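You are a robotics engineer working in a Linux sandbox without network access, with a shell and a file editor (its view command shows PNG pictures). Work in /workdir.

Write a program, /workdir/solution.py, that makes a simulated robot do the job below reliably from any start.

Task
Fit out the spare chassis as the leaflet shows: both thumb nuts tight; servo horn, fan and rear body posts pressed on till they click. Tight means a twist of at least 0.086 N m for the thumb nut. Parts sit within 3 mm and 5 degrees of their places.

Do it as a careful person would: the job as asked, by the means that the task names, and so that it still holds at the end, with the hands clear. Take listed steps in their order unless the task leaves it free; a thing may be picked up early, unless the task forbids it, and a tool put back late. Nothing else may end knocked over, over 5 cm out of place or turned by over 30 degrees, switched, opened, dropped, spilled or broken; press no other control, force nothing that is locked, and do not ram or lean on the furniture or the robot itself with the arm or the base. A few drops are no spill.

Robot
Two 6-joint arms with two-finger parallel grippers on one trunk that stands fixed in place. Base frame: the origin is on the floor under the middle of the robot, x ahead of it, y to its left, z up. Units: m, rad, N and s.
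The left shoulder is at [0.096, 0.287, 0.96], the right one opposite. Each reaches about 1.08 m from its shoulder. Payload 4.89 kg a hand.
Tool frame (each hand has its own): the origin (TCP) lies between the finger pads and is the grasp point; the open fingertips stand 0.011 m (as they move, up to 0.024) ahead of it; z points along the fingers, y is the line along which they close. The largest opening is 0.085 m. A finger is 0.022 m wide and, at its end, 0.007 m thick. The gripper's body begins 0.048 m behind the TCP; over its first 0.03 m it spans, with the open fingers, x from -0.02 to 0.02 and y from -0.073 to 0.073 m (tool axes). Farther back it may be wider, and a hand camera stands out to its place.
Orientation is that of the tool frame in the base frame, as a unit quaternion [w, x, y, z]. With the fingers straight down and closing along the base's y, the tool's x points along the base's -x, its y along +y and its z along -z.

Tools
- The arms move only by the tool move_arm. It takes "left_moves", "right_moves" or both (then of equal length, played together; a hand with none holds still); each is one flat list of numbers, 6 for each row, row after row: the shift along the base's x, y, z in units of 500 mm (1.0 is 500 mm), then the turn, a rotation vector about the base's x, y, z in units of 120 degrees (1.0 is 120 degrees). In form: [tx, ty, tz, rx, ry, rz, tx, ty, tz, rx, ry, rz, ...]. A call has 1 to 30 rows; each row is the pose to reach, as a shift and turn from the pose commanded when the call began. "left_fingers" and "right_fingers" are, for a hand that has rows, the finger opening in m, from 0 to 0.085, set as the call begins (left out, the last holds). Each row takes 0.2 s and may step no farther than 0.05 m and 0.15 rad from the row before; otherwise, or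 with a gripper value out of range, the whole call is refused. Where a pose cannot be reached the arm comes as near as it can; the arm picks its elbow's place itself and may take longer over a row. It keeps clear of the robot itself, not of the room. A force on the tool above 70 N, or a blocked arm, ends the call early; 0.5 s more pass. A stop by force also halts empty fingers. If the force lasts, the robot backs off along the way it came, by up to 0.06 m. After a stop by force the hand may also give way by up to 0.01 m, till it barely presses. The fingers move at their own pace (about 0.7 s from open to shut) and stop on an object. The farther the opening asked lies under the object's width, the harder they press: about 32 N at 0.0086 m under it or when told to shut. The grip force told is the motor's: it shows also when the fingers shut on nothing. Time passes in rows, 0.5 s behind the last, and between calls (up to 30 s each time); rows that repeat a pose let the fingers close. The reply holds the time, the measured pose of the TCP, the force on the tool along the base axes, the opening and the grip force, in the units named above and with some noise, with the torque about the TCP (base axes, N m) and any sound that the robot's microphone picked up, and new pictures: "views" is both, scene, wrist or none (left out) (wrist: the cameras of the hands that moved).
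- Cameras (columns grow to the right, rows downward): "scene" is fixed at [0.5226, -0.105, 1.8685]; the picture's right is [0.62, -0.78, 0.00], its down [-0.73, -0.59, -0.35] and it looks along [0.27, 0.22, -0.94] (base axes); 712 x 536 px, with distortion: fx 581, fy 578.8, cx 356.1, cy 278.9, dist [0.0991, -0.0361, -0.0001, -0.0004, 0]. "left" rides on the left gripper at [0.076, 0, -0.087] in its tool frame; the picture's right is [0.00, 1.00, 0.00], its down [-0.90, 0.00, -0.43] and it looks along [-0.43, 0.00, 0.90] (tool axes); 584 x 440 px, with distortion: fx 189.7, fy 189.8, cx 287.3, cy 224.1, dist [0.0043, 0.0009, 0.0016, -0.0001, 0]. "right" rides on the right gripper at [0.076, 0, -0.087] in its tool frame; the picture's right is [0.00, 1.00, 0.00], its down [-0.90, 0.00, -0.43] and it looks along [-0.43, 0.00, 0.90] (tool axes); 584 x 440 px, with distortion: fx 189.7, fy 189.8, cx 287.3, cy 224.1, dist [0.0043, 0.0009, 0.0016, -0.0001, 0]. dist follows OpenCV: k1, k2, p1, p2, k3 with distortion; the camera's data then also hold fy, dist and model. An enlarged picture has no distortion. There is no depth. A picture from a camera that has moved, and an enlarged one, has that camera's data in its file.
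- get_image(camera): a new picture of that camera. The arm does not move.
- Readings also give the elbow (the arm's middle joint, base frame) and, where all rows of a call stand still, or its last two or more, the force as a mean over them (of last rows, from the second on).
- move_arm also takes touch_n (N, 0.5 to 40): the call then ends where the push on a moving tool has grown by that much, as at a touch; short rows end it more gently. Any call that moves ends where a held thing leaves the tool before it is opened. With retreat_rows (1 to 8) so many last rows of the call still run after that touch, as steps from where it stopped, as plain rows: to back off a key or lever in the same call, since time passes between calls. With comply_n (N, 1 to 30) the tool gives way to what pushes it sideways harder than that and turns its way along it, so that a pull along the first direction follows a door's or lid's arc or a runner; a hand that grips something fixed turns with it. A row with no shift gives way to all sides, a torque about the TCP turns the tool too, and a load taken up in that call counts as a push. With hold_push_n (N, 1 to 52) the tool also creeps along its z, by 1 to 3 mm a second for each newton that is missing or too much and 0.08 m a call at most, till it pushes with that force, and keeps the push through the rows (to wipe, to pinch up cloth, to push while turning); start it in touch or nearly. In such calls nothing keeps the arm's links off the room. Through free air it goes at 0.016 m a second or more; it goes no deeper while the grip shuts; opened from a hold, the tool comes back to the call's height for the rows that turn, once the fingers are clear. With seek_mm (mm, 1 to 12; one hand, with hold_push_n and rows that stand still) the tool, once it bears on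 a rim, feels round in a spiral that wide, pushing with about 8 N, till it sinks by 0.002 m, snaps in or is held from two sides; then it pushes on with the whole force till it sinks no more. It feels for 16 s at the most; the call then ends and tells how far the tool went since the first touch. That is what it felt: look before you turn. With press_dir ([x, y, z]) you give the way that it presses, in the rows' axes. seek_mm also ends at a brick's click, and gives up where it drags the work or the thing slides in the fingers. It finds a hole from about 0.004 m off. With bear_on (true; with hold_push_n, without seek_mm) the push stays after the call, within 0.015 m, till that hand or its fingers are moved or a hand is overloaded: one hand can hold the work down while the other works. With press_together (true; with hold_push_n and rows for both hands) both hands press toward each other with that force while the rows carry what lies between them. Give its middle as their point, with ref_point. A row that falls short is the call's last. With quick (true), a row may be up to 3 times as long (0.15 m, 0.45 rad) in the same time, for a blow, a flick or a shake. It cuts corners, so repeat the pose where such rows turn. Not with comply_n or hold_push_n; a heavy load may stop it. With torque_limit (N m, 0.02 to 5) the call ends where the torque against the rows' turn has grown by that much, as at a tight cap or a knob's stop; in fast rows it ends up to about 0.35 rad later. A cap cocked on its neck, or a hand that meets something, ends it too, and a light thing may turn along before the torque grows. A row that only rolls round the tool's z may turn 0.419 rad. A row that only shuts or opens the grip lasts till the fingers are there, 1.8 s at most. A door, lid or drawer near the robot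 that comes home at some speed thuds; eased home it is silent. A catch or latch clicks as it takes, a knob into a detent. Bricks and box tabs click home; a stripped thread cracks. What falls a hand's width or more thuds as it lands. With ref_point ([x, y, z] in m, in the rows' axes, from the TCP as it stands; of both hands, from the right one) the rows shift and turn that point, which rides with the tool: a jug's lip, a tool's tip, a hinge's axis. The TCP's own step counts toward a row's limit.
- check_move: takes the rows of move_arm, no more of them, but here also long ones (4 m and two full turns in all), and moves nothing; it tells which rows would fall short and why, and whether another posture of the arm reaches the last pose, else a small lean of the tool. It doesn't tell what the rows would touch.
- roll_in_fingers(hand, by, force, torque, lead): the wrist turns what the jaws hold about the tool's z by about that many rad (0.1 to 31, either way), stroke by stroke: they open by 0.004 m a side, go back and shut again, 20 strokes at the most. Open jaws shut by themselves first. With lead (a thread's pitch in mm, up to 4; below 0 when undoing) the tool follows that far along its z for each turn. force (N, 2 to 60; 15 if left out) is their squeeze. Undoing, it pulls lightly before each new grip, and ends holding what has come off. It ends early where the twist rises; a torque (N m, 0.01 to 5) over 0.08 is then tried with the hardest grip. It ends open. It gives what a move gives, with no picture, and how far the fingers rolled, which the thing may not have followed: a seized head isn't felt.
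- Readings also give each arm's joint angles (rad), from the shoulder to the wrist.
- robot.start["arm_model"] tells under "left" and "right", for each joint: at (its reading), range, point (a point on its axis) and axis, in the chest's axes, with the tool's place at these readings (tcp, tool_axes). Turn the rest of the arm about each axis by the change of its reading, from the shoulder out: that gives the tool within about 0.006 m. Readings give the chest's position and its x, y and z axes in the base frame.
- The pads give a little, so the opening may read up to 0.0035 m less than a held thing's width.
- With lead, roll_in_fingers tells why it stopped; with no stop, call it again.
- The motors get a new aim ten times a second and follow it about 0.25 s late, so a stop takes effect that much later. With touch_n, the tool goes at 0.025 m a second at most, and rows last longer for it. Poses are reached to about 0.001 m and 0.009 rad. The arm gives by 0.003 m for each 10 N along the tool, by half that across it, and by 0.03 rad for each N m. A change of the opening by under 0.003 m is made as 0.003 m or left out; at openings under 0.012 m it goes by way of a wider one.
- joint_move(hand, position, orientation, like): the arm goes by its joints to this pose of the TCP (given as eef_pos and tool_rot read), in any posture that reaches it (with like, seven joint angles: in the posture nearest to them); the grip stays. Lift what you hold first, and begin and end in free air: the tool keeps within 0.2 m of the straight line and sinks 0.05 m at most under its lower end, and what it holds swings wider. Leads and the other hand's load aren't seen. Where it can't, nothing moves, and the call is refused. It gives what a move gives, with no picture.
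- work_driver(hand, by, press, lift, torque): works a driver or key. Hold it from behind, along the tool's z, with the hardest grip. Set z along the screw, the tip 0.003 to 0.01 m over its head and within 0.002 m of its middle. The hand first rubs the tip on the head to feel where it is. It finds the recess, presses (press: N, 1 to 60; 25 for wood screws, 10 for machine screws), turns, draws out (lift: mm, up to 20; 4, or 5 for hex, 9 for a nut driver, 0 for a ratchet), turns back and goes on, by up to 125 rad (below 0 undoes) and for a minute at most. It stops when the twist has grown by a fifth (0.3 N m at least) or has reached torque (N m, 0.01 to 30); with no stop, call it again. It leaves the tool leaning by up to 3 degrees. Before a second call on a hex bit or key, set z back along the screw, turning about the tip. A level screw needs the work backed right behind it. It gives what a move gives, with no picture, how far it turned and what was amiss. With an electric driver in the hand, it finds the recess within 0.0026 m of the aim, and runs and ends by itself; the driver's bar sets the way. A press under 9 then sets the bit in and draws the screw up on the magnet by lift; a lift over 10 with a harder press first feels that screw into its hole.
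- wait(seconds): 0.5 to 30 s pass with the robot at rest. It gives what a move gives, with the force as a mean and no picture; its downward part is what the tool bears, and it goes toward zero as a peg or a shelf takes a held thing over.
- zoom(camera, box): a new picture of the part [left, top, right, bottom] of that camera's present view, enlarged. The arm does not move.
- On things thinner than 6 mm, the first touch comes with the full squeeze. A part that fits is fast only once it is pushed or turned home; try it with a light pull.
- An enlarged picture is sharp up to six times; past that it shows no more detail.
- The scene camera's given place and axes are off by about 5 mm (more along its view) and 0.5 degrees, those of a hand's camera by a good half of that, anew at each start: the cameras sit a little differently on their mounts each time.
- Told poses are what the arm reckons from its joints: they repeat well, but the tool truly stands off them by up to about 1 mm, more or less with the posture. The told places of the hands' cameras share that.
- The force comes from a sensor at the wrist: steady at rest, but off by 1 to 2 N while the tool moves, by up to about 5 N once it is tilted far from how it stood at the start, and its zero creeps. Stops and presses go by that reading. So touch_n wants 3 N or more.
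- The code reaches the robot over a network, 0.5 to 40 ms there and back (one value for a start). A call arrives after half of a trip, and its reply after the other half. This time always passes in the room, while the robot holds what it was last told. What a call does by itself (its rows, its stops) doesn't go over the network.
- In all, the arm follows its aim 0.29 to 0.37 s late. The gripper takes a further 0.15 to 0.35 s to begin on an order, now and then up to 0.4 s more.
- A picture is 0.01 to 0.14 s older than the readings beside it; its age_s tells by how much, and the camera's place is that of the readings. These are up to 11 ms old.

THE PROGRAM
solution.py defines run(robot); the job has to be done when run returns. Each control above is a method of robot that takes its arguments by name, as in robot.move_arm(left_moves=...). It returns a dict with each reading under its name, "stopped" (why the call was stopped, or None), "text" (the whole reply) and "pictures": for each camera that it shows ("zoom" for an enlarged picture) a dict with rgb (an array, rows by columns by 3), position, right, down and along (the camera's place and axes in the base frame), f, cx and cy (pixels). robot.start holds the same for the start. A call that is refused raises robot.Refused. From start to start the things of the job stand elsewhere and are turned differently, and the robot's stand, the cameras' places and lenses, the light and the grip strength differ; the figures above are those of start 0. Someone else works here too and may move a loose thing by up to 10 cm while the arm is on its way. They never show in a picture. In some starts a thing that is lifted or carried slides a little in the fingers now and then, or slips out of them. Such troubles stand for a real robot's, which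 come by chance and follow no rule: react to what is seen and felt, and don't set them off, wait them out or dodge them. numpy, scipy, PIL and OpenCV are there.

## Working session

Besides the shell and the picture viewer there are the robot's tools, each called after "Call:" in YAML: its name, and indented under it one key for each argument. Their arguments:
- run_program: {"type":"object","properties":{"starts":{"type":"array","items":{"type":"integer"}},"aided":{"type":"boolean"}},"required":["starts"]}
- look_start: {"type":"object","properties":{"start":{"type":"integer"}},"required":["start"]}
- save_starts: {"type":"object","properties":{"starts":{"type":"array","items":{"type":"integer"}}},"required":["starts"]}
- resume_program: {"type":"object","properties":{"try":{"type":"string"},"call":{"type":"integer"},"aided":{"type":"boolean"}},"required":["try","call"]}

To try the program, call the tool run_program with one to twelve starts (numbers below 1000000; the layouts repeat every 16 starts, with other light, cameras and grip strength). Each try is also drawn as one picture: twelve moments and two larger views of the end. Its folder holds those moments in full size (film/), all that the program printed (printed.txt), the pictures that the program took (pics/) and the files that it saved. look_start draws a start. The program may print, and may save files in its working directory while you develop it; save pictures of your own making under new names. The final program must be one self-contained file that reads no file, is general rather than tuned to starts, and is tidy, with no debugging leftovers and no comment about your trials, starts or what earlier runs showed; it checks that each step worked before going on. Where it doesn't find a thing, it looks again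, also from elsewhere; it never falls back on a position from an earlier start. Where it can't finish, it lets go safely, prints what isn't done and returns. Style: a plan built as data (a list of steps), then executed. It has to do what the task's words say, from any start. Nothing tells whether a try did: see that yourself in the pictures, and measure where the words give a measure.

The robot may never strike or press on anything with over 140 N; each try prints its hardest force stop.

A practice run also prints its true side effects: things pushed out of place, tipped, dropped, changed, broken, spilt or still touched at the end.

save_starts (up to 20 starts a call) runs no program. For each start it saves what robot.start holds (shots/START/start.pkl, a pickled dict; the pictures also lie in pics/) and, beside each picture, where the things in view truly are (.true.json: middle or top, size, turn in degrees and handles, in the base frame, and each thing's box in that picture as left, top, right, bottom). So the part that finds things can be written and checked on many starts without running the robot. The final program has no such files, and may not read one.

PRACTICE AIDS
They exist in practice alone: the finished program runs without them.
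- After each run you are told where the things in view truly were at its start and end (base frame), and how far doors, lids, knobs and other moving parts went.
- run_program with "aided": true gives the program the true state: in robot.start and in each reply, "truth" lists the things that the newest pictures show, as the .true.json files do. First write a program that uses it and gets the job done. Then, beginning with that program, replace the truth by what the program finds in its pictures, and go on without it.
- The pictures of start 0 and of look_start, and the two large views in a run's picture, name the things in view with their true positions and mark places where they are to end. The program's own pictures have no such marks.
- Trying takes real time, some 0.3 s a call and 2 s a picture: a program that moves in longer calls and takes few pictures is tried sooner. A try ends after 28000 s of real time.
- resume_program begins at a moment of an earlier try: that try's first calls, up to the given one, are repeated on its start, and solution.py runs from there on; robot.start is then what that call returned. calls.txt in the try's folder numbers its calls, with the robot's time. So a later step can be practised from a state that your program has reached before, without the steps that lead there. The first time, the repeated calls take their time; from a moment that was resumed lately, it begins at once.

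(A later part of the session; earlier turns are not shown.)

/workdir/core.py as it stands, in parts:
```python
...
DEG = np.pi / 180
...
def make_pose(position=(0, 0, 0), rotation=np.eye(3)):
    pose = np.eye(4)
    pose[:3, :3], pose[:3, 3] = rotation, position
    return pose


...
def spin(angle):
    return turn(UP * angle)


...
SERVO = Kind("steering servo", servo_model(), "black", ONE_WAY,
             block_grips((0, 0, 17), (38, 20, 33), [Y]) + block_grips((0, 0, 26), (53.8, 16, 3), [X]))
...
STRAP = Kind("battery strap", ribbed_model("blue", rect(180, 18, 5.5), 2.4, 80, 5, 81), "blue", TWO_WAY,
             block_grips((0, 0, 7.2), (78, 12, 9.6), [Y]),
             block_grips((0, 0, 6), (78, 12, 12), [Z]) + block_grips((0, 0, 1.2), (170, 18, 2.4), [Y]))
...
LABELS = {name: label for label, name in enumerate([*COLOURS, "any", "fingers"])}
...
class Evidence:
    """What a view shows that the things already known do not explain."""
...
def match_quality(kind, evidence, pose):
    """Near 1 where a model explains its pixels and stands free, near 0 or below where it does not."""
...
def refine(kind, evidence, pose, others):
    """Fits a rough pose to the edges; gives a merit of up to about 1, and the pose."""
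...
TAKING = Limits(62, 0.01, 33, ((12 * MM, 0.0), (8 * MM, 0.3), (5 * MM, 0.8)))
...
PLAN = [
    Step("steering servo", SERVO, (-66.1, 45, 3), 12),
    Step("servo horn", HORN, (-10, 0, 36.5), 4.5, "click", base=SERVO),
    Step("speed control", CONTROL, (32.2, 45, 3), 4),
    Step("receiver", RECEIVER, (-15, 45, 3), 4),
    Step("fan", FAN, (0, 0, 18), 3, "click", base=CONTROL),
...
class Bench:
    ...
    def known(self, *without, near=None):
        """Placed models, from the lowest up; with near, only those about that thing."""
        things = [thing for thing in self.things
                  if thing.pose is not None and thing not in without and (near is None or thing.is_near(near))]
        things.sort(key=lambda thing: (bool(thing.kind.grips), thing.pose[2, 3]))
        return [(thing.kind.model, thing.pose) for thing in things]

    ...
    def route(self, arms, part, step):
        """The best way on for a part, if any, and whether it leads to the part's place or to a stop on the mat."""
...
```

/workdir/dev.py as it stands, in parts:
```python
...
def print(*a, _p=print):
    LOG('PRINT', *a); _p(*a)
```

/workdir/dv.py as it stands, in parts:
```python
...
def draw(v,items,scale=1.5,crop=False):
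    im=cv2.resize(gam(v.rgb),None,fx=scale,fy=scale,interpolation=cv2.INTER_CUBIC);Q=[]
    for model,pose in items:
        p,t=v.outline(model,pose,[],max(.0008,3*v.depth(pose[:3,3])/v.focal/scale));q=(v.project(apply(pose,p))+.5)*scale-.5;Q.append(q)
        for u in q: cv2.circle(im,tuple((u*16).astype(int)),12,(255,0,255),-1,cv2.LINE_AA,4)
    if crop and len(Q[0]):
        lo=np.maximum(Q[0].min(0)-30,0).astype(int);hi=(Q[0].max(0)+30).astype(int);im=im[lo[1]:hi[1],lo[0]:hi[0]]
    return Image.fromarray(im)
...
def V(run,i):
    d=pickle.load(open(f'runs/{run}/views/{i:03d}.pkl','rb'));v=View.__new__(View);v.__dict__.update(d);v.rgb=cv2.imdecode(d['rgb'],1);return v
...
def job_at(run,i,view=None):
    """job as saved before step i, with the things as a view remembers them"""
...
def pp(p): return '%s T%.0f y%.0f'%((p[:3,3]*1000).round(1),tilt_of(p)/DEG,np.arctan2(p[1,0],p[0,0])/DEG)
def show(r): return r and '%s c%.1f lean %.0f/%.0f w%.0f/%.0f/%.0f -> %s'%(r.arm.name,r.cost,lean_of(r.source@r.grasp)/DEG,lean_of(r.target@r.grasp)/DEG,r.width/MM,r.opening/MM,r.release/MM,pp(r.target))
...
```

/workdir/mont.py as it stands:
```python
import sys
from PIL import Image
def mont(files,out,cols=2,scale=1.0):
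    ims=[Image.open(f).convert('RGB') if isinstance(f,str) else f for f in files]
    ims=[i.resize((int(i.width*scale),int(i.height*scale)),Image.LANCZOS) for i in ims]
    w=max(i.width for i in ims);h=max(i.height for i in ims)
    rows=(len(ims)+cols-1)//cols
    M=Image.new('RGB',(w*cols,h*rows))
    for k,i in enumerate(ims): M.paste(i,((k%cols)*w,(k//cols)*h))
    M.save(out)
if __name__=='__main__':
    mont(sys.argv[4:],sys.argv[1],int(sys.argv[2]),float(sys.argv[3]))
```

View /tmp/m.png

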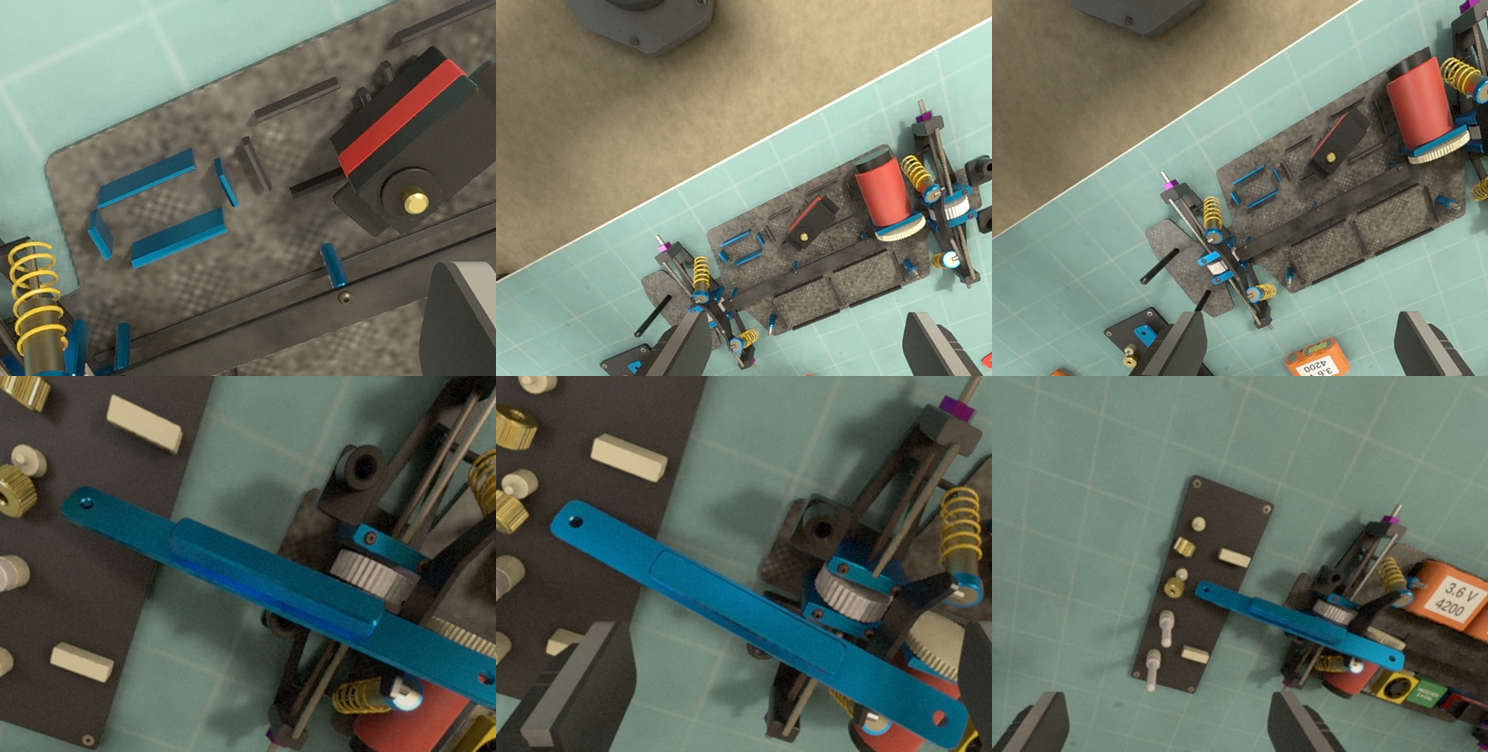

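```bash
cd /workdir && export OMP_NUM_THREADS=1 && sed -n '/^def servo_model/,/^def /p' src/20_models.py; sed -n '/^def chassis_model/,/^def /p' src/20_models.py; sed -n 560,585p runs/040_start111/log.txt | cut -c1-200; cat > t29.py <<'E'
from dv import *
import core
job=job_at('040_start111',8);b=job.bench
strap=next(t for t in b.things if t.kind is STRAP);print(pp(strap.pose))
import time
for slant in (33,50):
    TAKING.slant=slant;t=time.time()
    r,f=b.route(list(job.arms.values()),strap,PLAN[7]);print(slant,show(r),f,time.time()-t)
E
python t29.py
```

```text
def servo_model():
    body = rect(40, 20, 1.4)
    bands = [Solid(colour, prism(body, bottom, top), tint=True)
             for colour, bottom, top in (("black", 0.4, 12), ("red", 12, 23), ("black", 23, 33.4))]
    return [Solid(None, prism(body, 0, 33.8, 0.8)), *bands, Solid("black", prism(rect(53.8, 17.9, 2), 25, 27.3, 0.4)),
            Solid("black", prism(circle(14.6, -10), 33, 36, 0.4)), Solid("gold", prism(circle(5.9, -10), 35, 41, 0.7))]


def horn_model():
def chassis_model():
    nose = mirrored([(-198.1, 33.9), (-191, 56.9), (-187.5, 60), (-163.5, 60), (-160.3, 58.1), (-150.6, 28)])
    deck = mirrored([(-105.4, 27), (-94.7, 71), (-91.1, 74), (96.9, 74), (100.7, 71), (109.5, 27)])
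    solids = [rough("black", prism(rect(320, 44), 0, 3)), Solid("carbon", prism(nose, 0, 3, 0.3)),
              Solid("carbon", prism(deck, 0, 3, 0.3)), Solid("carbon", prism(rect(40, 43.2, 3, 146.1), 0, 3, 0.3))]
    solids += pocket_model("blue", -66.1, 45, 41.8, 22.1, 11.7, 31.7, 15)
    solids += pocket_model("black", -15, 45, 35.7, 27.6, 17.9, 26.2, 6.8)
    solids += pocket_model("black", 32.2, 44.9, 39.6, 37.5, 27.6, 31.3, 6.8)
    for s in BOTH:
        solids += pocket_model("black", 36.3 * s, -46.6, 70, 46.5, 37, 60.3, 6.8)
        solids += [Solid("blue", prism(circle(7.4, 81.1 * s, -46.5), 2, 26, 0.4)),
                   Solid("steel", prism(circle(4, 81.1 * s, -46.5), 20, 37.9, 0.7))]
    solids += [Solid("black", prism(rect(164.4, 13.9, 2, -26.1), 26.2, 28.6, 0.3)),
               Solid("black", along_y(prism(circle(30.9, 80.1, 22.1, 32), 63, 72, 0.5))),
               Solid("red", along_y(prism(circle(36.1, 80.1, 22.1, 32), 14.1, 64, 0.5))),
               Solid("blue", prism(rect(39.6, 4.8, 1, 80.1, 11.5), 2, 40.7, 1)),
               rough("cream", along_y(prism(circle(47, 82, 29, 32), 2, 8.7)))]
    solids += axle_model(-1) + axle_model(1)
    for s in BOTH:
        solids += [Solid("black", prism(rect(17.8, 21.6, 2, 156.2, 23 * s), 26.1, 32.2, 0.5)),
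                   Solid("black", prism(circle(12.9, 158.2, 27 * s), 28, 44, 0.4)),
                   Solid("black", prism(circle(6, -174.1, 28 * s), 2, 72, 1.6))]
    return solids


def stand_model(plate, rests, pegs):
> lift  right 0.015
  #336 554s move 4 -> [ 720.  -428.7  792.9] L0 F[-0.1 -0.3 -2.1] Mz0.00 w45.6 g32  
= lift  right 0.015 -> True 
> put_in_place  battery pack right c2.8 lean 0/0 w45/57/49 front battery pack
> line_up  right battery pack front battery pack [0. 0. 0.] T0.0 y-180.0
  #337 557s move 18 -> [ 735.  -104.4  863.8] L0 F[ 0.1  0.1 -0.2] Mz0.02 w25.4 g0 stopped in row 13 (right hand): the held thing left the tool; the commanded pose is now the measured one 
! line_up the right arm did not arrive (stopped in row 13 (right hand): the held thing left the tool; the commanded pose is now the measured one)
! put_in_place the right arm did not arrive (stopped in row 13 (right hand): the held thing left the tool; the commanded pose is now the measured one)
! mount the right arm did not arrive (stopped in row 13 (right hand): the held thing left the tool; the commanded pose is now the measured one)
PRINT At the front battery pack: the right arm did not arrive (stopped in row 13 (right hand): the held thing left the tool; the commanded pose is now the measured one).
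> recover  battery pack
  #338 559s move 2 finge=0.0354 -> [ 734.9 -104.4  863.7] L0 F[-0.2 -0.4 -0.2] Mz0.02 w35.1 g0  
> mount  battery pack front battery pack
> find  battery pack [744.4  88.4 743. ] T0.0 y-91.9
> inspect  battery pack [744.4  88.4 743. ] T0.0 y-91.9
  #339 562s move 5 finge=0.085 -> [707.7 -70.3 851.7] L0 F[-0.1 -0.2  0.2] Mz0.04 w85.0 g0  
  view 84 zoom 3.5
  #342 565s move 4 finge=0.085 -> [ 771.2 -133.4  851.4] L0 F[ 0.  -0.2  0.4] Mz0.01 w85.0 g0  
  view 85 zoom 3.1
  fit refit chassis share 0.78 d[ 0.62  2.03 -0.75] r[ 0.03  0.02 -0.08] -> [790.3  52.7 739.3] T0.0 y-91.9
  fit refit wide stand share 0.40 d[-0.55 -0.67 -0.01] r[-0.02 -0.03  0.23] -> [ 819.8 -199.3  739.5] T0.0 y0.1
= locate battery pack  [ 735.2 -104.1  740.1] T0.3 y46.0  True -> -0.048 [776.5 -74.6 814.9] T54.0 y177.5 [9s]
= inspect  battery pack [744.4  88.4 743. ] T0.0 y-91.9 -> -0.048 [11s]
  #345 577s move 4 finge=0.085 -> [ 739.1 -147.3  911.8] L0 F[ 0.3 -0.2  0.1] Mz0.01 w85.0 g0  
  view 86 zoom 1.7
  #348 580s move 4 finge=0.085 -> [740.1 -56.6 912. ] L0 F[-0.4 -0.6 -0.1] Mz0.02 w85.0 g0  
[ 803.9 -115.5  776.2] T43 y91
33 None False 3.8616745471954346
50 left c1.9 lean 43/0 w12/24/20 -> [743.3  54.2 765.6] T0 y-92 True 0.722811222076416
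```

```bash
cd /workdir && export OMP_NUM_THREADS=1 && cat > t30.py <<'E'
from dv import *
job=job_at('040_start114',0,25);b=job.bench
servo=next(t for t in b.things if t.kind is SERVO)
R=spin(113*DEG);T=make_pose(np.array([.66,.19,.769])-R@SERVO.middle,R)
ims=[]
for ids in ((23,24),(25,26),(27,28),(30,31)):
    vs=[V('040_start114',i) for i in ids];ev=[Evidence(v,b.known(servo),None if ids[0]==23 else .07) for v in vs]
    m,p=refine(SERVO,ev,T,b.known(servo));print(ids,'q %.2f'%match_quality(SERVO,ev,T),'merit %.2f'%m,pp(p),'q %.2f'%match_quality(SERVO,ev,p))
    e=ev[ids[0]==27];L=e.layers[:,1:-1,1:-1]
    ims+=[draw(e.view,[(SERVO.model,p)],1),Image.fromarray((np.dstack([L[LABELS['red']].clip(0),L[LABELS['black']].clip(0),(-L[LABELS['black']]).clip(0)])*255).astype(np.uint8))]
mont(ims,'/tmp/m.png',4,.75)
E
python t30.py
```

```text
(23, 24) q 0.09 merit 0.48 [660.  191.2 748.4] T0 y113 q 0.12
(25, 26) q 0.08 merit 0.46 [659.6 191.4 748.6] T0 y112 q 0.10
(27, 28) q 0.03 merit 0.50 [659.  191.  748.1] T0 y113 q -0.02
(30, 31) q 0.06 merit 0.51 [659.2 191.2 749.8] T0 y113 q 0.06
```

View /tmp/m.png

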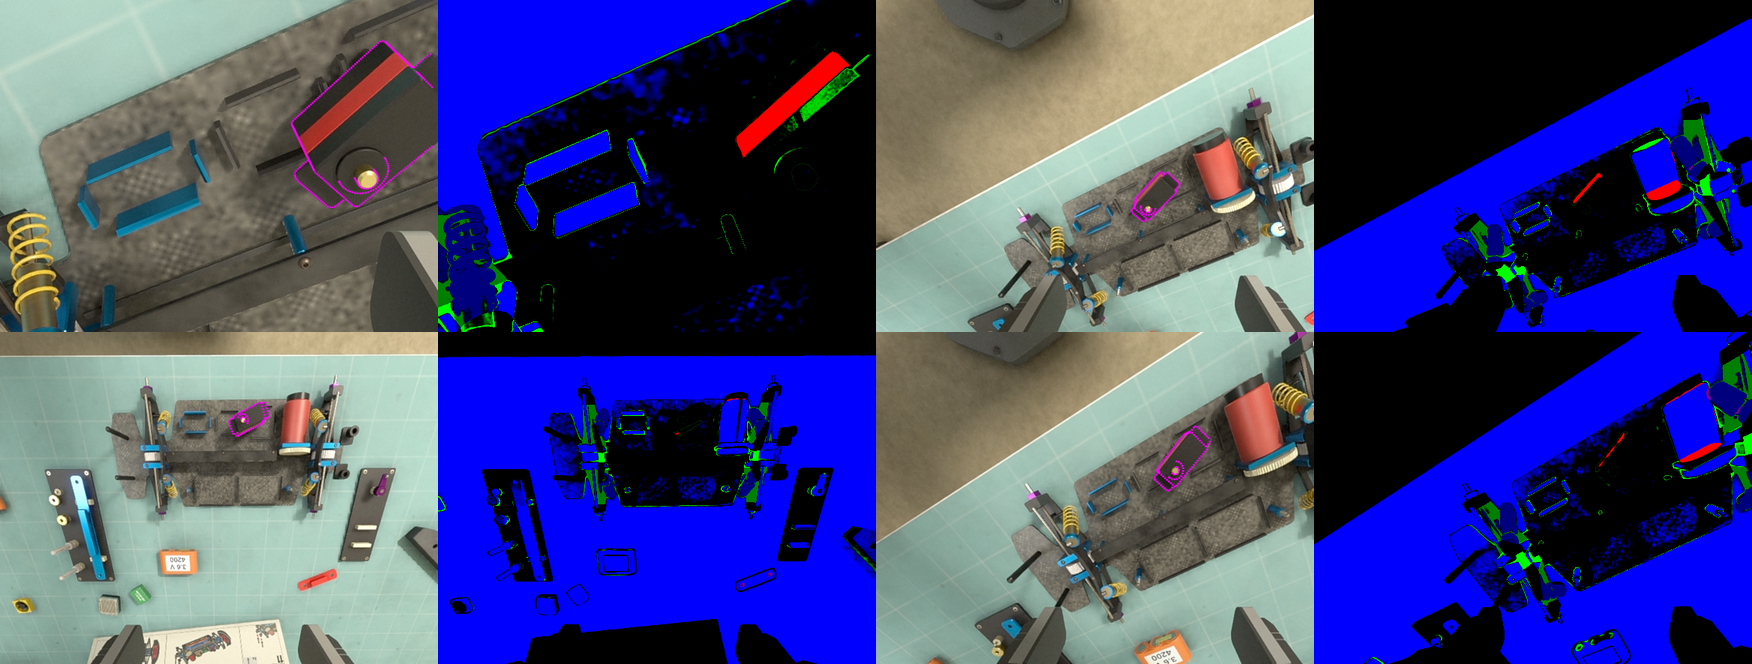

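```bash
cd /workdir && wc -l src/*.py && cat src/35_find.py
```

```text
   184 src/10_geo.py
   241 src/20_models.py
   209 src/30_view.py
   267 src/35_find.py
   182 src/40_arm.py
   263 src/50_plan.py
   226 src/60_bench.py
   590 src/70_job.py
  2162 total

# ---------------------------------------------------------------------------- finding things by colour

RING = LABELS["any"]
FAIR_MERIT, SURE_MERIT, GOOD_MERIT = 0.5, 0.7, 0.85
RISES = np.array([-7, 0, 7, 14]) * MM
BACK_OF_TABLE = 0.92


class Evidence:
    """What a view shows that the things already known do not explain."""

    def __init__(self, view, known, largest=None):
        self.view = view
        labels = np.zeros(view.rgb.shape[:2], np.uint8)
        for model, pose in known:
            view.paint(labels, model, pose)
        view.paint(labels, *view.fingers, colour="fingers")
        explained = np.take_along_axis(view.colours, labels[None], 0)
        self.hidden = self.clutter = labels == LABELS["fingers"]
        if largest:
            self.clutter = self.hidden | self.surroundings((labels == 0) & (explained[0] < 0.5), largest)
        layers = np.r_[view.colours[:RING] - explained, explained - 1, np.ones_like(explained)] * ~self.clutter
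        self.layers = np.pad(layers, ((0, 0), (1, 1), (1, 1)))

    def surroundings(self, strange, largest):
        """The pixels off the mat, and those of bulky things at the back of the table."""
        view = self.view
        familiar = cv2.morphologyEx((~strange & ~self.hidden).astype(np.uint8), cv2.MORPH_OPEN, np.ones((9, 9), np.uint8))
        if not familiar.any():
            return strange
        off_mat = cv2.fillConvexPoly(np.ones_like(familiar), cv2.convexHull(cv2.findNonZero(familiar)), 0)
        rows, columns = np.indices(strange.shape).reshape(2, -1)
        at_back = view.on_plane(np.c_[columns, rows], TABLE)[:, 0].reshape(strange.shape) > BACK_OF_TABLE
        span = int(largest * view.focal / (view.eye[2] - TABLE))
        strange = cv2.morphologyEx(strange.astype(np.uint8), cv2.MORPH_CLOSE, np.ones((7, 7), np.uint8)) > 0
        bulky = cv2.morphologyEx(((strange | self.hidden) & at_back).astype(np.uint8) | off_mat, cv2.MORPH_OPEN,
                                 np.ones((span, span), np.uint8))
        bulky = cv2.dilate(bulky, np.ones((span // 3,) * 2, np.uint8)) & at_back
        return (bulky | cv2.dilate(off_mat, np.ones((9, 9), np.uint8))).astype(bool) & strange

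    def template(self, kind, pose):
        """Sample pixels of a model and of a ring round it: class, place from its middle, area of each."""
        middle = apply(pose, kind.middle)
        scale = self.view.focal / max(self.view.depth(middle), 0.05)
        ring = int(np.clip(3 * MM * scale, 2, 12))
        pixels = np.clip(self.view.project(apply(pose, kind.corners)), -self.view.size, 2 * self.view.size)
        corner = pixels.min(0) - ring - 1
        labels = np.zeros((np.ptp(pixels, axis=0)[::-1] + 2 * ring + 3).astype(int), np.uint8)
        self.view.paint(labels, kind.model, pose, corner)
        grown = cv2.dilate(labels, np.ones((2 * ring + 1,) * 2, np.uint8)) > 0
        stride = int(np.sqrt(grown.sum() / 500)) + 1
        rows, columns = np.nonzero((grown & (labels != RING))[::stride, ::stride])
        classes = labels[rows * stride, columns * stride]
        places = np.c_[columns, rows] * stride + corner - self.view.project(middle)
        return np.where(classes == 0, RING, classes), places, (stride / scale) ** 2

    def sample(self, classes, places, middles):
        pixels = np.clip((self.view.project(middles) + 1.5).astype(np.float32)[:, None] + places.astype(np.float32),
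                         0, (self.view.size + 1).astype(np.float32)).astype(np.int32)
        return self.layers[classes, pixels[..., 1], pixels[..., 0]]


def placed(kind, rotation, middle):
    return make_pose(middle - rotation @ kind.middle, rotation)


def best_match(kind, evidence, rotation, middles):
    """The score and pose of the best of these places for the model's middle."""
    total = np.zeros(len(middles))
    pose = placed(kind, rotation, middles.mean(0))
    for item in evidence:
        classes, places, area = item.template(kind, pose)
        total += item.sample(classes, places, middles).sum(1) * area
    return total.max(), placed(kind, rotation, middles[total.argmax()])


def match_quality(kind, evidence, pose):
    """Near 1 where a model explains its pixels and stands free, near 0 or below where it does not."""
    gain, seen = np.zeros(2), np.zeros(2)
    for item in evidence:
        classes, places, _ = item.template(kind, pose)
        middle, ring = apply(pose, kind.middle)[None], classes == RING
        gain += np.bincount(ring, item.sample(classes, places, middle)[0], 2) / max(len(ring), 1)
        seen += np.bincount(ring, item.sample(RING + 1, places, middle)[0], 2) / max(len(ring), 1)
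    return gain / np.maximum(seen, 1e-6) @ [1, 0.7] * min(1.0, seen.sum() / 0.7)


def grid(spans, counts):
    return np.stack(np.meshgrid(*[np.linspace(-span, span, count) for span, count in zip(spans, counts)]), -1).reshape(-1, 3)


def attitudes(kind, tumbled):
    """Rotations worth trying: upright, or else lying any other way."""
    count = 36 if kind.radius > 0.03 else 24
    if not tumbled:
        return turns_about_z(count)[:max(1, count // len(kind.symmetries))]
    sides = turns_about_z(4)[:max(1, 4 // len(kind.symmetries))]
    tilts = (25, 50, 75, 90, 110, 140, 180) if kind.symmetries is ROUND else (25, 55, 90, 115, 150, 180)
    return [yaw @ turn([tilt * DEG, 0, 0]) @ side for tilt in tilts for side in sides for yaw in turns_about_z(count)]


def scan(kind, evidence, around, radius, rotations, rises):
    """Poses with the middle near a place, on the table or so far above the place: best first, each turned another way."""
    step = max(radius / 8, min(kind.size.min() / 6, 4 * MM))
    offsets = grid((radius, radius, 0), (2 * int(radius / step) + 1,) * 2 + (1,)) + around * [1, 1, 0]
    matches, poses = [], []
    for rotation in rotations:
        lying = TABLE - ((kind.corners - kind.middle) @ rotation[2]).min()
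        heights = [lying] + [around[2] + rise for rise in rises if around[2] + rise > lying + 2 * MM]
        matches.append(best_match(kind, evidence, rotation, (offsets[:, None] + np.outer(heights, UP)).reshape(-1, 3)))
    for _, pose in sorted(matches, key=lambda match: -match[0])[:120]:
        if all(kind.gap(pose, other)[1] > 40 * DEG for other in poses):
            poses.append(pose)
    return poses


def polish(kind, evidence, pose, upright):
    """Climbs to the best match near a pose."""
    for step in (4 * MM, 2 * MM, 1 * MM):
        angle = min(step / kind.radius * 1.5, 15 * DEG)
        turns = [np.eye(3)] + [turn(axis * angle * s) for axis in ([UP] if upright else np.eye(3)) for s in BOTH]
        offsets = grid((step, step, 0), (5, 5, 1)) if upright else grid((step,) * 3, (5, 5, 3))
        for _ in range(8):
            before = pose
            score, pose = max((best_match(kind, evidence, change @ pose[:3, :3], apply(pose, kind.middle) + offsets)
                               for change in turns), key=lambda match: match[0])
            pose = raised(pose, max(0.0, TABLE - 1.5 * MM - apply(pose, kind.corners)[:, 2].min()))
            if np.less(difference(before, pose), (0.6 * step, 1e-6)).all():
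                break
    return score, pose


def twisted(kind, item, pose):
    """The pose turned about the part's own axis so that its colours fit best."""
    angles = np.arange(-24, 25, 1.5) * DEG
    poses = [pose @ make_pose(rotation=spin(angle)) for angle in angles]
    scores = [match_quality(kind, [item], pose) for pose in poses]
    return poses[np.convolve(scores - np.min(scores), np.hanning(7), "same").argmax()]


def key_patches(kind, item):
    """How much of a thing's key colour lies unexplained round each pixel, and the pixels where that peaks."""
    span = max(3, int(kind.size[:2].min() * 0.8 * item.view.focal / (item.view.eye[2] - TABLE)))
    level = cv2.blur(cv2.blur(np.maximum(item.layers[LABELS[kind.key], 1:-1, 1:-1], 0), (span, span)), (span, span))
    peaks = np.argwhere((level == cv2.dilate(level, np.ones((span, span), np.uint8))) & (level > 0.05))
    return level, peaks[np.argsort(-level[tuple(peaks.T)])[:60], ::-1]


def likely_places(kind, evidence, on_table, ground):
    """Where the views agree on a patch of a thing's key colour, with something there for it to lie on."""
    levels, peaks = zip(*[key_patches(kind, item) for item in evidence])
    heights = TABLE + (kind.size.min() / 2 + np.arange(0, 0.08, 0.003) if kind.grips else kind.size[2:] / 2)
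    found = []
    for item, pixels in zip(evidence, peaks):
        for pixel in pixels:
            ray = item.view.on_plane(np.tile(pixel, (len(heights), 1)), heights[:, None])
            hover = ray[:, 2] - ground(ray) - kind.size[2] / 2
            total, count = np.zeros((2, len(ray)))
            for other, level in zip(evidence, levels):
                spots = other.view.project(ray)
                columns, rows = np.clip(spots, 0, other.view.size - 1).astype(int).T
                seen = other.view.shows(spots, -1) & ~other.hidden[rows, columns]
                total, count = total + seen * np.sqrt(abs(level[rows, columns])), count + seen
            score = total / np.maximum(count, 1) - 0.5 * abs(hover) - (hover > 0.012)
            found.append((score.max(), ray[score.argmax()]))
    chosen = []
    for _, place in sorted(found, key=lambda entry: -entry[0]):
        if on_table(place) and all(np.linalg.norm(place - other) > max(0.4 * kind.radius, 0.012) for other in chosen):
            chosen.append(place)
    return chosen


def search(kind, evidence, places, tumbled):
    """The matches for a thing at these places, best first: quality and pose."""
    matches = [(-1.0, None)]
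    for place in places:
        near = [item for item in evidence if item.view.shows(item.view.project(place), -20)]
        rises = np.array([-6, 0, 6] if len(near) > 1 else [0]) * MM if kind.grips else []
        pose = scan(kind, near, place, max(0.55 * kind.radius, 0.012), attitudes(kind, tumbled), rises)[0]
        if match_quality(kind, near, pose) > matches[0][0] - 0.3:
            pose = polish(kind, near, pose, not tumbled)[1]
            matches = sorted(matches + [(match_quality(kind, near, pose), pose)], key=lambda match: -match[0])
    return [match for match in matches if match[0] > 0.05]


def fins_crosswise(views, pose):
    """Whether the speed control's fins run across the x of this pose."""
    along, across = 0.0, 0.0
    for view in views:
        top = apply(pose, grid((11 * MM, 11 * MM, 0), (60, 60, 1)) + UP * 18 * MM).reshape(60, 60, 3)
        patch = cv2.remap(view.contrast.sum(2), view.project(top).astype(np.float32), None, cv2.INTER_LINEAR)
        along, across = along + patch.mean(0).var(), across + patch.mean(1).var()
    return along > across


def lettering(views, pose):
    """How many views show the receiver's lettering on the top of this pose, less those that show that face blank."""
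    top = apply(pose, grid((13 * MM, 6 * MM, 0), (80, 40, 1)) + UP * RECEIVER.size[Z]).reshape(40, 80, 3)
    votes = 0
    for view in views:
        if unit(view.eye - top[20, 40]) @ pose[:3, Z] > 0.25:
            red = cv2.remap(view.rgb, view.project(top).astype(np.float32), None, cv2.INTER_LINEAR)[..., 0]
            votes += 1 if np.percentile(red, 92) > 1.9 * np.percentile(red, 25) else -1
    return votes


def mottling(views, pose):
    """How strongly two views agree on a cloudy tint on the top of this pose, which the bumper's underside lacks."""
    top = apply(pose, grid((13 * MM, 21 * MM, 0), (26, 42, 1)) + (0, 0, BUMPER.size[Z])).reshape(42, 26, 3)
    clouds = []
    for view in views:
        smooth = cv2.GaussianBlur(view.rgb.astype(np.float32), (0, 0), 1.5)
        level = np.log(cv2.remap(smooth, view.project(top).astype(np.float32), None, cv2.INTER_LINEAR) + 1)
        warmth = level[..., 0] - level[..., 2]
        clouds.append(cv2.GaussianBlur(warmth, (0, 0), 1.2) - cv2.GaussianBlur(warmth, (0, 0), 5))
    return np.sqrt(max(0.0, np.mean(clouds[0] * clouds[1])))


def right_face_up(kind, views, pose, expected):
    """The pose or its overturned twin, as markings tell them apart; failing those, the one that was expected."""
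    twins = [pose, kind.overturned(pose)]
    if kind is RECEIVER:
        return max(twins, key=lambda twin: lettering(views, twin))
    if kind is BUMPER and abs(pose[2, 2]) > 0.85:
        under, upright = sorted(twins, key=lambda twin: twin[2, 2])
        return upright if mottling(views, upright) > 0.004 else under
    return min(twins, key=lambda twin: kind.gap(twin, expected)[1]) if kind.two_faced else pose


def refine(kind, evidence, pose, others):
    """Fits a rough pose to the edges; gives a merit of up to about 1, and the pose."""
    spacing = max(0.6 * MM, kind.radius / 50)
    sights = [item.view.sight(kind.model, others + [item.view.fingers], spacing) for item in evidence]
    starts = [pose]
    if kind is CONTROL and fins_crosswise([item.view for item in evidence], pose):
        starts = [pose @ make_pose(rotation=spin(np.pi / 2))]
    if tilt_of(pose) < 20 * DEG:
        level = placed(kind, swing(starts[0][:3, 2], UP) @ starts[0][:3, :3], apply(pose, kind.middle))
        starts += [level] + [raised(level, TABLE - level[2, 3])] * int(level[2, 3] < TABLE + 4 * MM)
    slacks = ((3, 3, 3, 10, 10, 10), (3, 3, 3, 0.02, 0.02, 10), (3, 3, 0.1, 0.02, 0.02, 10))
    fits = [fit_edges(sights, start, slack) for start, slack in zip(starts, slacks)]
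    hardly_tilted = len(fits) > 1 and tilt_of(fits[0][0]) * kind.radius < 0.9 * MM
    bonuses = (-0.15 * hardly_tilted - 0.08 * round(tilt_of(pose) / (90 * DEG)), 0.03, 0.06)
    return max(((0.6 * (share + bonus) + 0.5 * match_quality(kind, evidence, pose), pose)
                for (pose, share), bonus in zip(fits, bonuses)), key=lambda match: match[0])


def locate(kind, evidence, guess, others, may_tumble):
    """The exact pose of a part that close views show near a guess: merit and pose."""
    def best_of(poses):
        return max([best] + [refine(kind, evidence, polish(kind, evidence, pose, False)[1], others) for pose in poses],
                   key=lambda match: match[0])

    best = refine(kind, evidence, guess, others)
    best = best_of([guess])
    for tumbled, count in ((False, 2), (True, 6))[:1 + may_tumble]:
        if best[0] < GOOD_MERIT or (kind is SERVO and not tumbled):
            middle = apply(best[1] if best[0] > 0.35 else guess, kind.middle)
            best = best_of(scan(kind, evidence, middle, 0.012, attitudes(kind, tumbled), RISES)[:count])
    if best[0] < GOOD_MERIT and tilt_of(best[1]) > 20 * DEG:
        best = best_of([placed(kind, best[1][:3, :3] @ turn(axis * np.pi), apply(best[1], kind.middle)) for axis in np.eye(3)])
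    if tilt_of(best[1]) > 135 * DEG:
        twins = [refine(kind, evidence, kind.overturned(best[1], thickness), others) for thickness in (2.5 * MM, None)]
        best = max(best, *twins, key=lambda match: match[0])
    return best
```

```bash
cd /workdir && cat src/30_view.py
```

```text
# ---------------------------------------------------------------------------- pictures and edge fits

MAT_RGB = np.array([125.0, 170.0, 160.0])
# Ranges of log brightness, log red over green and log blue over green, with the mat at MAT_RGB.
COLOURS = {
    "mat": (4.1, 5.6, -0.36, -0.19, -0.13, 0.00), "black": (2.4, 4.35, -0.16, 0.14, -0.25, 0.05),
    "carbon": (3.2, 4.9, -0.08, 0.12, -0.24, 0.02), "foam": (3.5, 4.7, -0.15, 0.03, -0.10, 0.02),
    "steel": (4.3, 5.8, -0.09, 0.10, -0.25, -0.02), "white": (4.6, 6.5, -0.08, 0.10, -0.16, 0.06),
    "cream": (4.2, 6.2, -0.04, 0.12, -0.38, -0.15), "gold": (3.5, 6.2, -0.08, 0.28, -1.00, -0.42),
    "yellow": (4.1, 5.6, -0.02, 0.20, -1.90, -0.65), "orange": (4.0, 5.4, 0.35, 0.85, -0.95, -0.35),
    "red": (3.6, 5.3, 0.55, 1.80, -0.28, 0.05), "purple": (3.0, 5.8, 0.25, 1.50, 0.25, 1.50),
    "blue": (2.8, 5.8, -2.80, -0.35, 0.08, 0.90), "green": (3.5, 5.4, -0.95, -0.33, -0.65, -0.25)}
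LABELS = {name: label for label, name in enumerate([*COLOURS, "any", "fingers"])}
LABELS["mirror"] = LABELS["any"]
POLISHED = ("gold", "purple", "blue", "steel")


def mat_colour(rgb, before):
    """The colour of the cutting mat in this picture, which serves as the white balance."""
    pixels = rgb[::4, ::4].reshape(-1, 3) + 1.0
    red, blue = pixels[:, 0] / pixels[:, 1], pixels[:, 2] / pixels[:, 1]
    teal = (red > 0.62) & (red < 0.86) & (blue > 0.76) & (blue < 1.1) & (pixels[:, 1] > 0.5 * before[1])
    return np.median(pixels[teal], axis=0) if teal.mean() > 0.12 else before


class View:
    """A picture of a hand camera, with the camera's calibrated pose."""

    def __init__(self, picture, arm):
        axes, _, back = np.linalg.svd(np.c_[picture["right"], picture["down"], picture["along"]])
        told = make_pose(picture["position"], axes @ back)
        self.rgb, self.focal = picture["rgb"], picture["f"]
        self.centre = np.array([picture["cx"], picture["cy"]])
        self.size = np.array(self.rgb.shape[1::-1])
        self.frame, self.hand = told @ arm.mount_error, told @ inverse(CAMERA)
        self.width = arm.width
        self.mat_rgb = arm.mat_rgb = mat_colour(self.rgb, arm.mat_rgb)

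    @property
    def eye(self):
        return self.frame[:3, 3]

    @property
    def fingers(self):
        return finger_model(self.width), self.hand

    def depth(self, points):
        return (points - self.eye) @ self.frame[:3, 2]

    def project(self, points):
        seen = (points - self.eye) @ self.frame[:3, :3]
        return self.focal * seen[..., :2] / np.maximum(seen[..., 2:], 0.01) + self.centre

    def rays(self, pixels):
        return np.c_[(pixels - self.centre) / self.focal, np.ones(len(pixels))] @ self.frame[:3, :3].T

    def on_plane(self, pixels, height):
        rays = self.rays(pixels)
        return self.eye + rays * (height - self.eye[2]) / np.minimum(rays[:, 2:], -0.05)

    def shows(self, pixels, border=0):
        return ((pixels >= border) & (pixels <= self.size - 1 - border)).all(-1)

    @cached_property
    def contrast(self):
        """The picture in a form that makes more of a change of colour than of a shadow."""
        level = np.log(cv2.GaussianBlur(self.rgb.astype(np.float32), (0, 0), 0.8) + 20)
        return level - 0.6 * level.mean(2, keepdims=True)

    @cached_property
    def colours(self):
        """How well each pixel fits each colour class."""
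        smooth = cv2.GaussianBlur(self.rgb.astype(np.float32), (0, 0), 0.8)
        level = np.log(smooth * (MAT_RGB / self.mat_rgb).astype(np.float32) + 12)
        features = (level.mean(2), level[..., 0] - level[..., 1], level[..., 2] - level[..., 1])
        glare = 0.6 * (smooth[..., :2].min(2) > 240)
        fits = []
        for name, ranges in COLOURS.items():
            miss = sum(((feature - np.clip(feature, low, high)) / softness) ** 2
                       for feature, low, high, softness in zip(features, ranges[::2], ranges[1::2], (0.25, 0.06, 0.07)))
            fits.append(np.maximum(np.exp(-miss), glare) if name in POLISHED else np.exp(-miss))
        return np.array(fits + [np.full(glare.shape, 0.5)] * 2, np.float32)

    def paint(self, labels, model, pose, corner=(0, 0), colour=None):
        """Draws a model's colour classes into a label picture whose top left is at this pixel."""
        from_above = apply(inverse(pose), self.eye)[2] > 0
        for solid in model if from_above else [solid for solid in model[::-1] if not solid.is_mark]:
            if solid.colour:
                ring = cv2.convexHull(((self.project(apply(pose, solid.corners)) - corner) * 16).astype(np.int32))
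                cv2.fillConvexPoly(labels, ring, LABELS[colour or solid.colour], shift=4)

    def outline(self, model, pose, others, spacing):
        """Visible points on the outlines of a model, and the outlines' directions there."""
        eye = apply(inverse(pose), self.eye)
        points, tangents, owners = [], [], []
        for index, solid in enumerate(model):
            if not solid.exact or (solid.is_mark and eye[2] < solid.corners[0, 2] + 0.02):
                continue
            ring = solid.corners[cv2.convexHull(self.project(apply(pose, solid.corners)).astype(np.float32),
                                                returnPoints=False)[:, 0]]
            sides = np.roll(ring, -1, 0) - ring
            ends = np.cumsum(np.linalg.norm(sides, axis=1))
            stations = np.arange(spacing / 2, ends[-1], spacing)
            side = np.searchsorted(ends, stations)
            points.append(ring[side] + sides[side] + unit(sides[side]) * (stations - ends[side])[:, None])
            tangents.append(unit(sides[side]))
            owners.append(np.full(len(side), index))
        points, tangents, owners = map(np.concatenate, (points, tangents, owners))
        placed = apply(pose, points)
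        pixels = self.project(placed)
        visible = self.shows(pixels, 6)
        margins = np.array([-0.1 * MM if solid.is_mark else 0.2 * MM for solid in model])[owners]
        for solids, where in [(model, pose)] + others:
            back = inverse(where)
            for index, solid in enumerate(solids):
                if not solid.has_body:
                    continue
                box = self.project(apply(where, solid.corners))
                near = visible & ((pixels > box.min(0) - 9) & (pixels < box.max(0) + 9)).all(1)
                near &= (owners != index) | (solids is not model)
                if near.any():
                    margin = margins[near, None] if solids is model else 0.5 * MM
                    visible[near] = ~solid.hides(apply(back, placed[near]), apply(back, self.eye), margin)
        return points[visible], tangents[visible]

    def sight(self, model, others=(), spacing=0.8 * MM):
        """This view, and what gives a model's outline in it; other placed models may hide that."""
        return self, lambda pose: self.outline(model, pose, list(others), spacing)

    def edges_on(self, model, pose):
        """Points on a model where this picture shows an edge, and the edges' directions there."""
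        smooth = cv2.GaussianBlur(self.contrast, (0, 0), 1.2)
        slopes = np.array([cv2.Sobel(smooth, -1, *order) for order in ((1, 0), (0, 1))])
        slopes = np.take_along_axis(slopes, (slopes ** 2).sum(0).argmax(2)[None, ..., None], 3)[..., 0]
        rows, columns = np.nonzero(cv2.Canny(*(slopes * 1000).astype(np.int16), 130, 260, L2gradient=True))
        rays = self.rays(np.c_[columns, rows])

        def depths(solids, where, margin):
            eye, local = apply(inverse(where), self.eye), rays @ where[:3, :3]
            return np.min([solid.depths(eye, local, margin) for solid in solids if solid.has_body], 0)

        depth = depths(model, pose, 0.4 * MM)
        chosen = np.flatnonzero(depth + 2 * MM < depths(*self.fingers, 0.5 * MM))
        chosen = chosen[::len(chosen) // 500 + 1]
        points = self.eye + rays[chosen] * depth[chosen, None]
        tangents = unit((slopes[::-1, rows[chosen], columns[chosen]].T * [1, -1]) @ self.frame[:3, :2].T)
        normals, offsets, _ = self.find_edges(points, tangents, 0.5 * MM)
        return apply(inverse(pose), points + normals * offsets[:, None]), tangents @ pose[:3, :3]

    def find_edges(self, points, tangents, reach):
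        """For outline points: the direction across, and the offset and strength of the edge found."""
        normals = unit(np.cross(points - self.eye, tangents))
        half_pixel = np.median(self.depth(points)) / self.focal / 2
        offsets = np.arange(-int(reach / half_pixel) - 3, int(reach / half_pixel) + 4) * half_pixel
        profile = 0
        for slide in (-0.3 * MM, 0, 0.3 * MM):
            pixels = self.project((points + tangents * slide)[:, None] + normals[:, None] * offsets[:, None])
            profile += cv2.remap(self.contrast, pixels.astype(np.float32), None, cv2.INTER_LINEAR,
                                 borderMode=cv2.BORDER_REPLICATE) / 3
        slope = np.linalg.norm(profile[:, 4:] - profile[:, :-4], axis=2)
        before, middle, after = slope[:, :-2], slope[:, 1:-1], slope[:, 2:]
        peak = (middle > before) & (middle >= after)
        offsets = offsets[3:-3] + peak * half_pixel / 2 * (before - after) / np.minimum(before - 2 * middle + after, -1e-6)
        best = np.arange(len(points)), (peak * middle * np.exp(-(1.06 * offsets / reach) ** 2)).argmax(1)
        return normals, offsets[best], (middle * peak)[best]


def fit_edges(sights, pose, slack, reach=2.5 * MM, prior=None, axes=np.eye(3)):
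    """Moves a pose until the model's outlines lie on edges.

    slack: how far the pose is expected to be from the prior, along and about the given axes (mm, degrees).
    Gives the pose and the share of the outline that met an edge.
    """
    prior = pose if prior is None else prior
    frame = np.kron(np.eye(2), axes.T) / (np.array(slack) * np.repeat([MM, DEG], 3))[:, None]
    stiffness = frame.T @ frame
    finest = max(0.5 * MM, 1.6 * min(view.depth(pose[:3, 3]) / view.focal for view, _ in sights))
    for round_, reach in enumerate(np.r_[np.geomspace(max(reach, finest), finest, 6), finest, finest]):
        if round_ in (0, 4):
            outlines = [(view, *outline(pose)) for view, outline in sights]
        found = [(points, *view.find_edges(points, tangents @ pose[:3, :3].T, reach))
                 for view, local, tangents in outlines if len(local) for points in [apply(pose, local)]]
        if not found:
            return pose, 0.0
        points, normals, offsets, strength = map(np.concatenate, zip(*found))
        jacobian = np.c_[normals, np.cross(points - pose[:3, 3], normals)]
        away = np.r_[pose[:3, 3] - prior[:3, 3], turn_vector(pose[:3, :3] @ prior[:3, :3].T)]
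        trust, step = np.clip(strength / 0.12, 0, 1) ** 2, np.zeros(6)
        for _ in range(8):
            weights = trust / (1 + ((offsets - jacobian @ step) / (0.3 * reach)) ** 2) / reach ** 2
            step = np.linalg.solve(jacobian.T @ (jacobian * weights[:, None]) + stiffness,
                                   jacobian.T @ (weights * offsets) - stiffness @ away)
        pose = make_pose(pose[:3, 3] + step[:3], turn(step[3:]) @ pose[:3, :3])
    return pose, np.mean((abs(offsets - jacobian @ step) < 0.6 * finest) & (strength > 0.04))


def mount_error(views):
    """How the camera sits off its told place, from pictures of the finger pads."""
    for view in views:
        view.frame = CAMERA
    pads = make_pose(UP * 0.01)
    sights = [view.sight([Solid(s.colour, s.corners / MM - UP * 10, s.exact) for s in finger_model(view.width)], (), 0.4 * MM)
              for view in views]
    starts = [shifted(pads, CAMERA[:3, :2] @ (np.array(shift) * 3.5 * MM)) for shift in ((0, 0), (1, 0), (-1, 0), (0, 1), (0, -1))]
    fits = [fit_edges(sights, start, (4, 4, 4, 0.5, 0.5, 0.5), 5 * MM, pads) for start in starts]
    found, share = max(fits, key=lambda fit: fit[1])
    return inverse(CAMERA) @ pads @ inverse(found) @ CAMERA, share
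```

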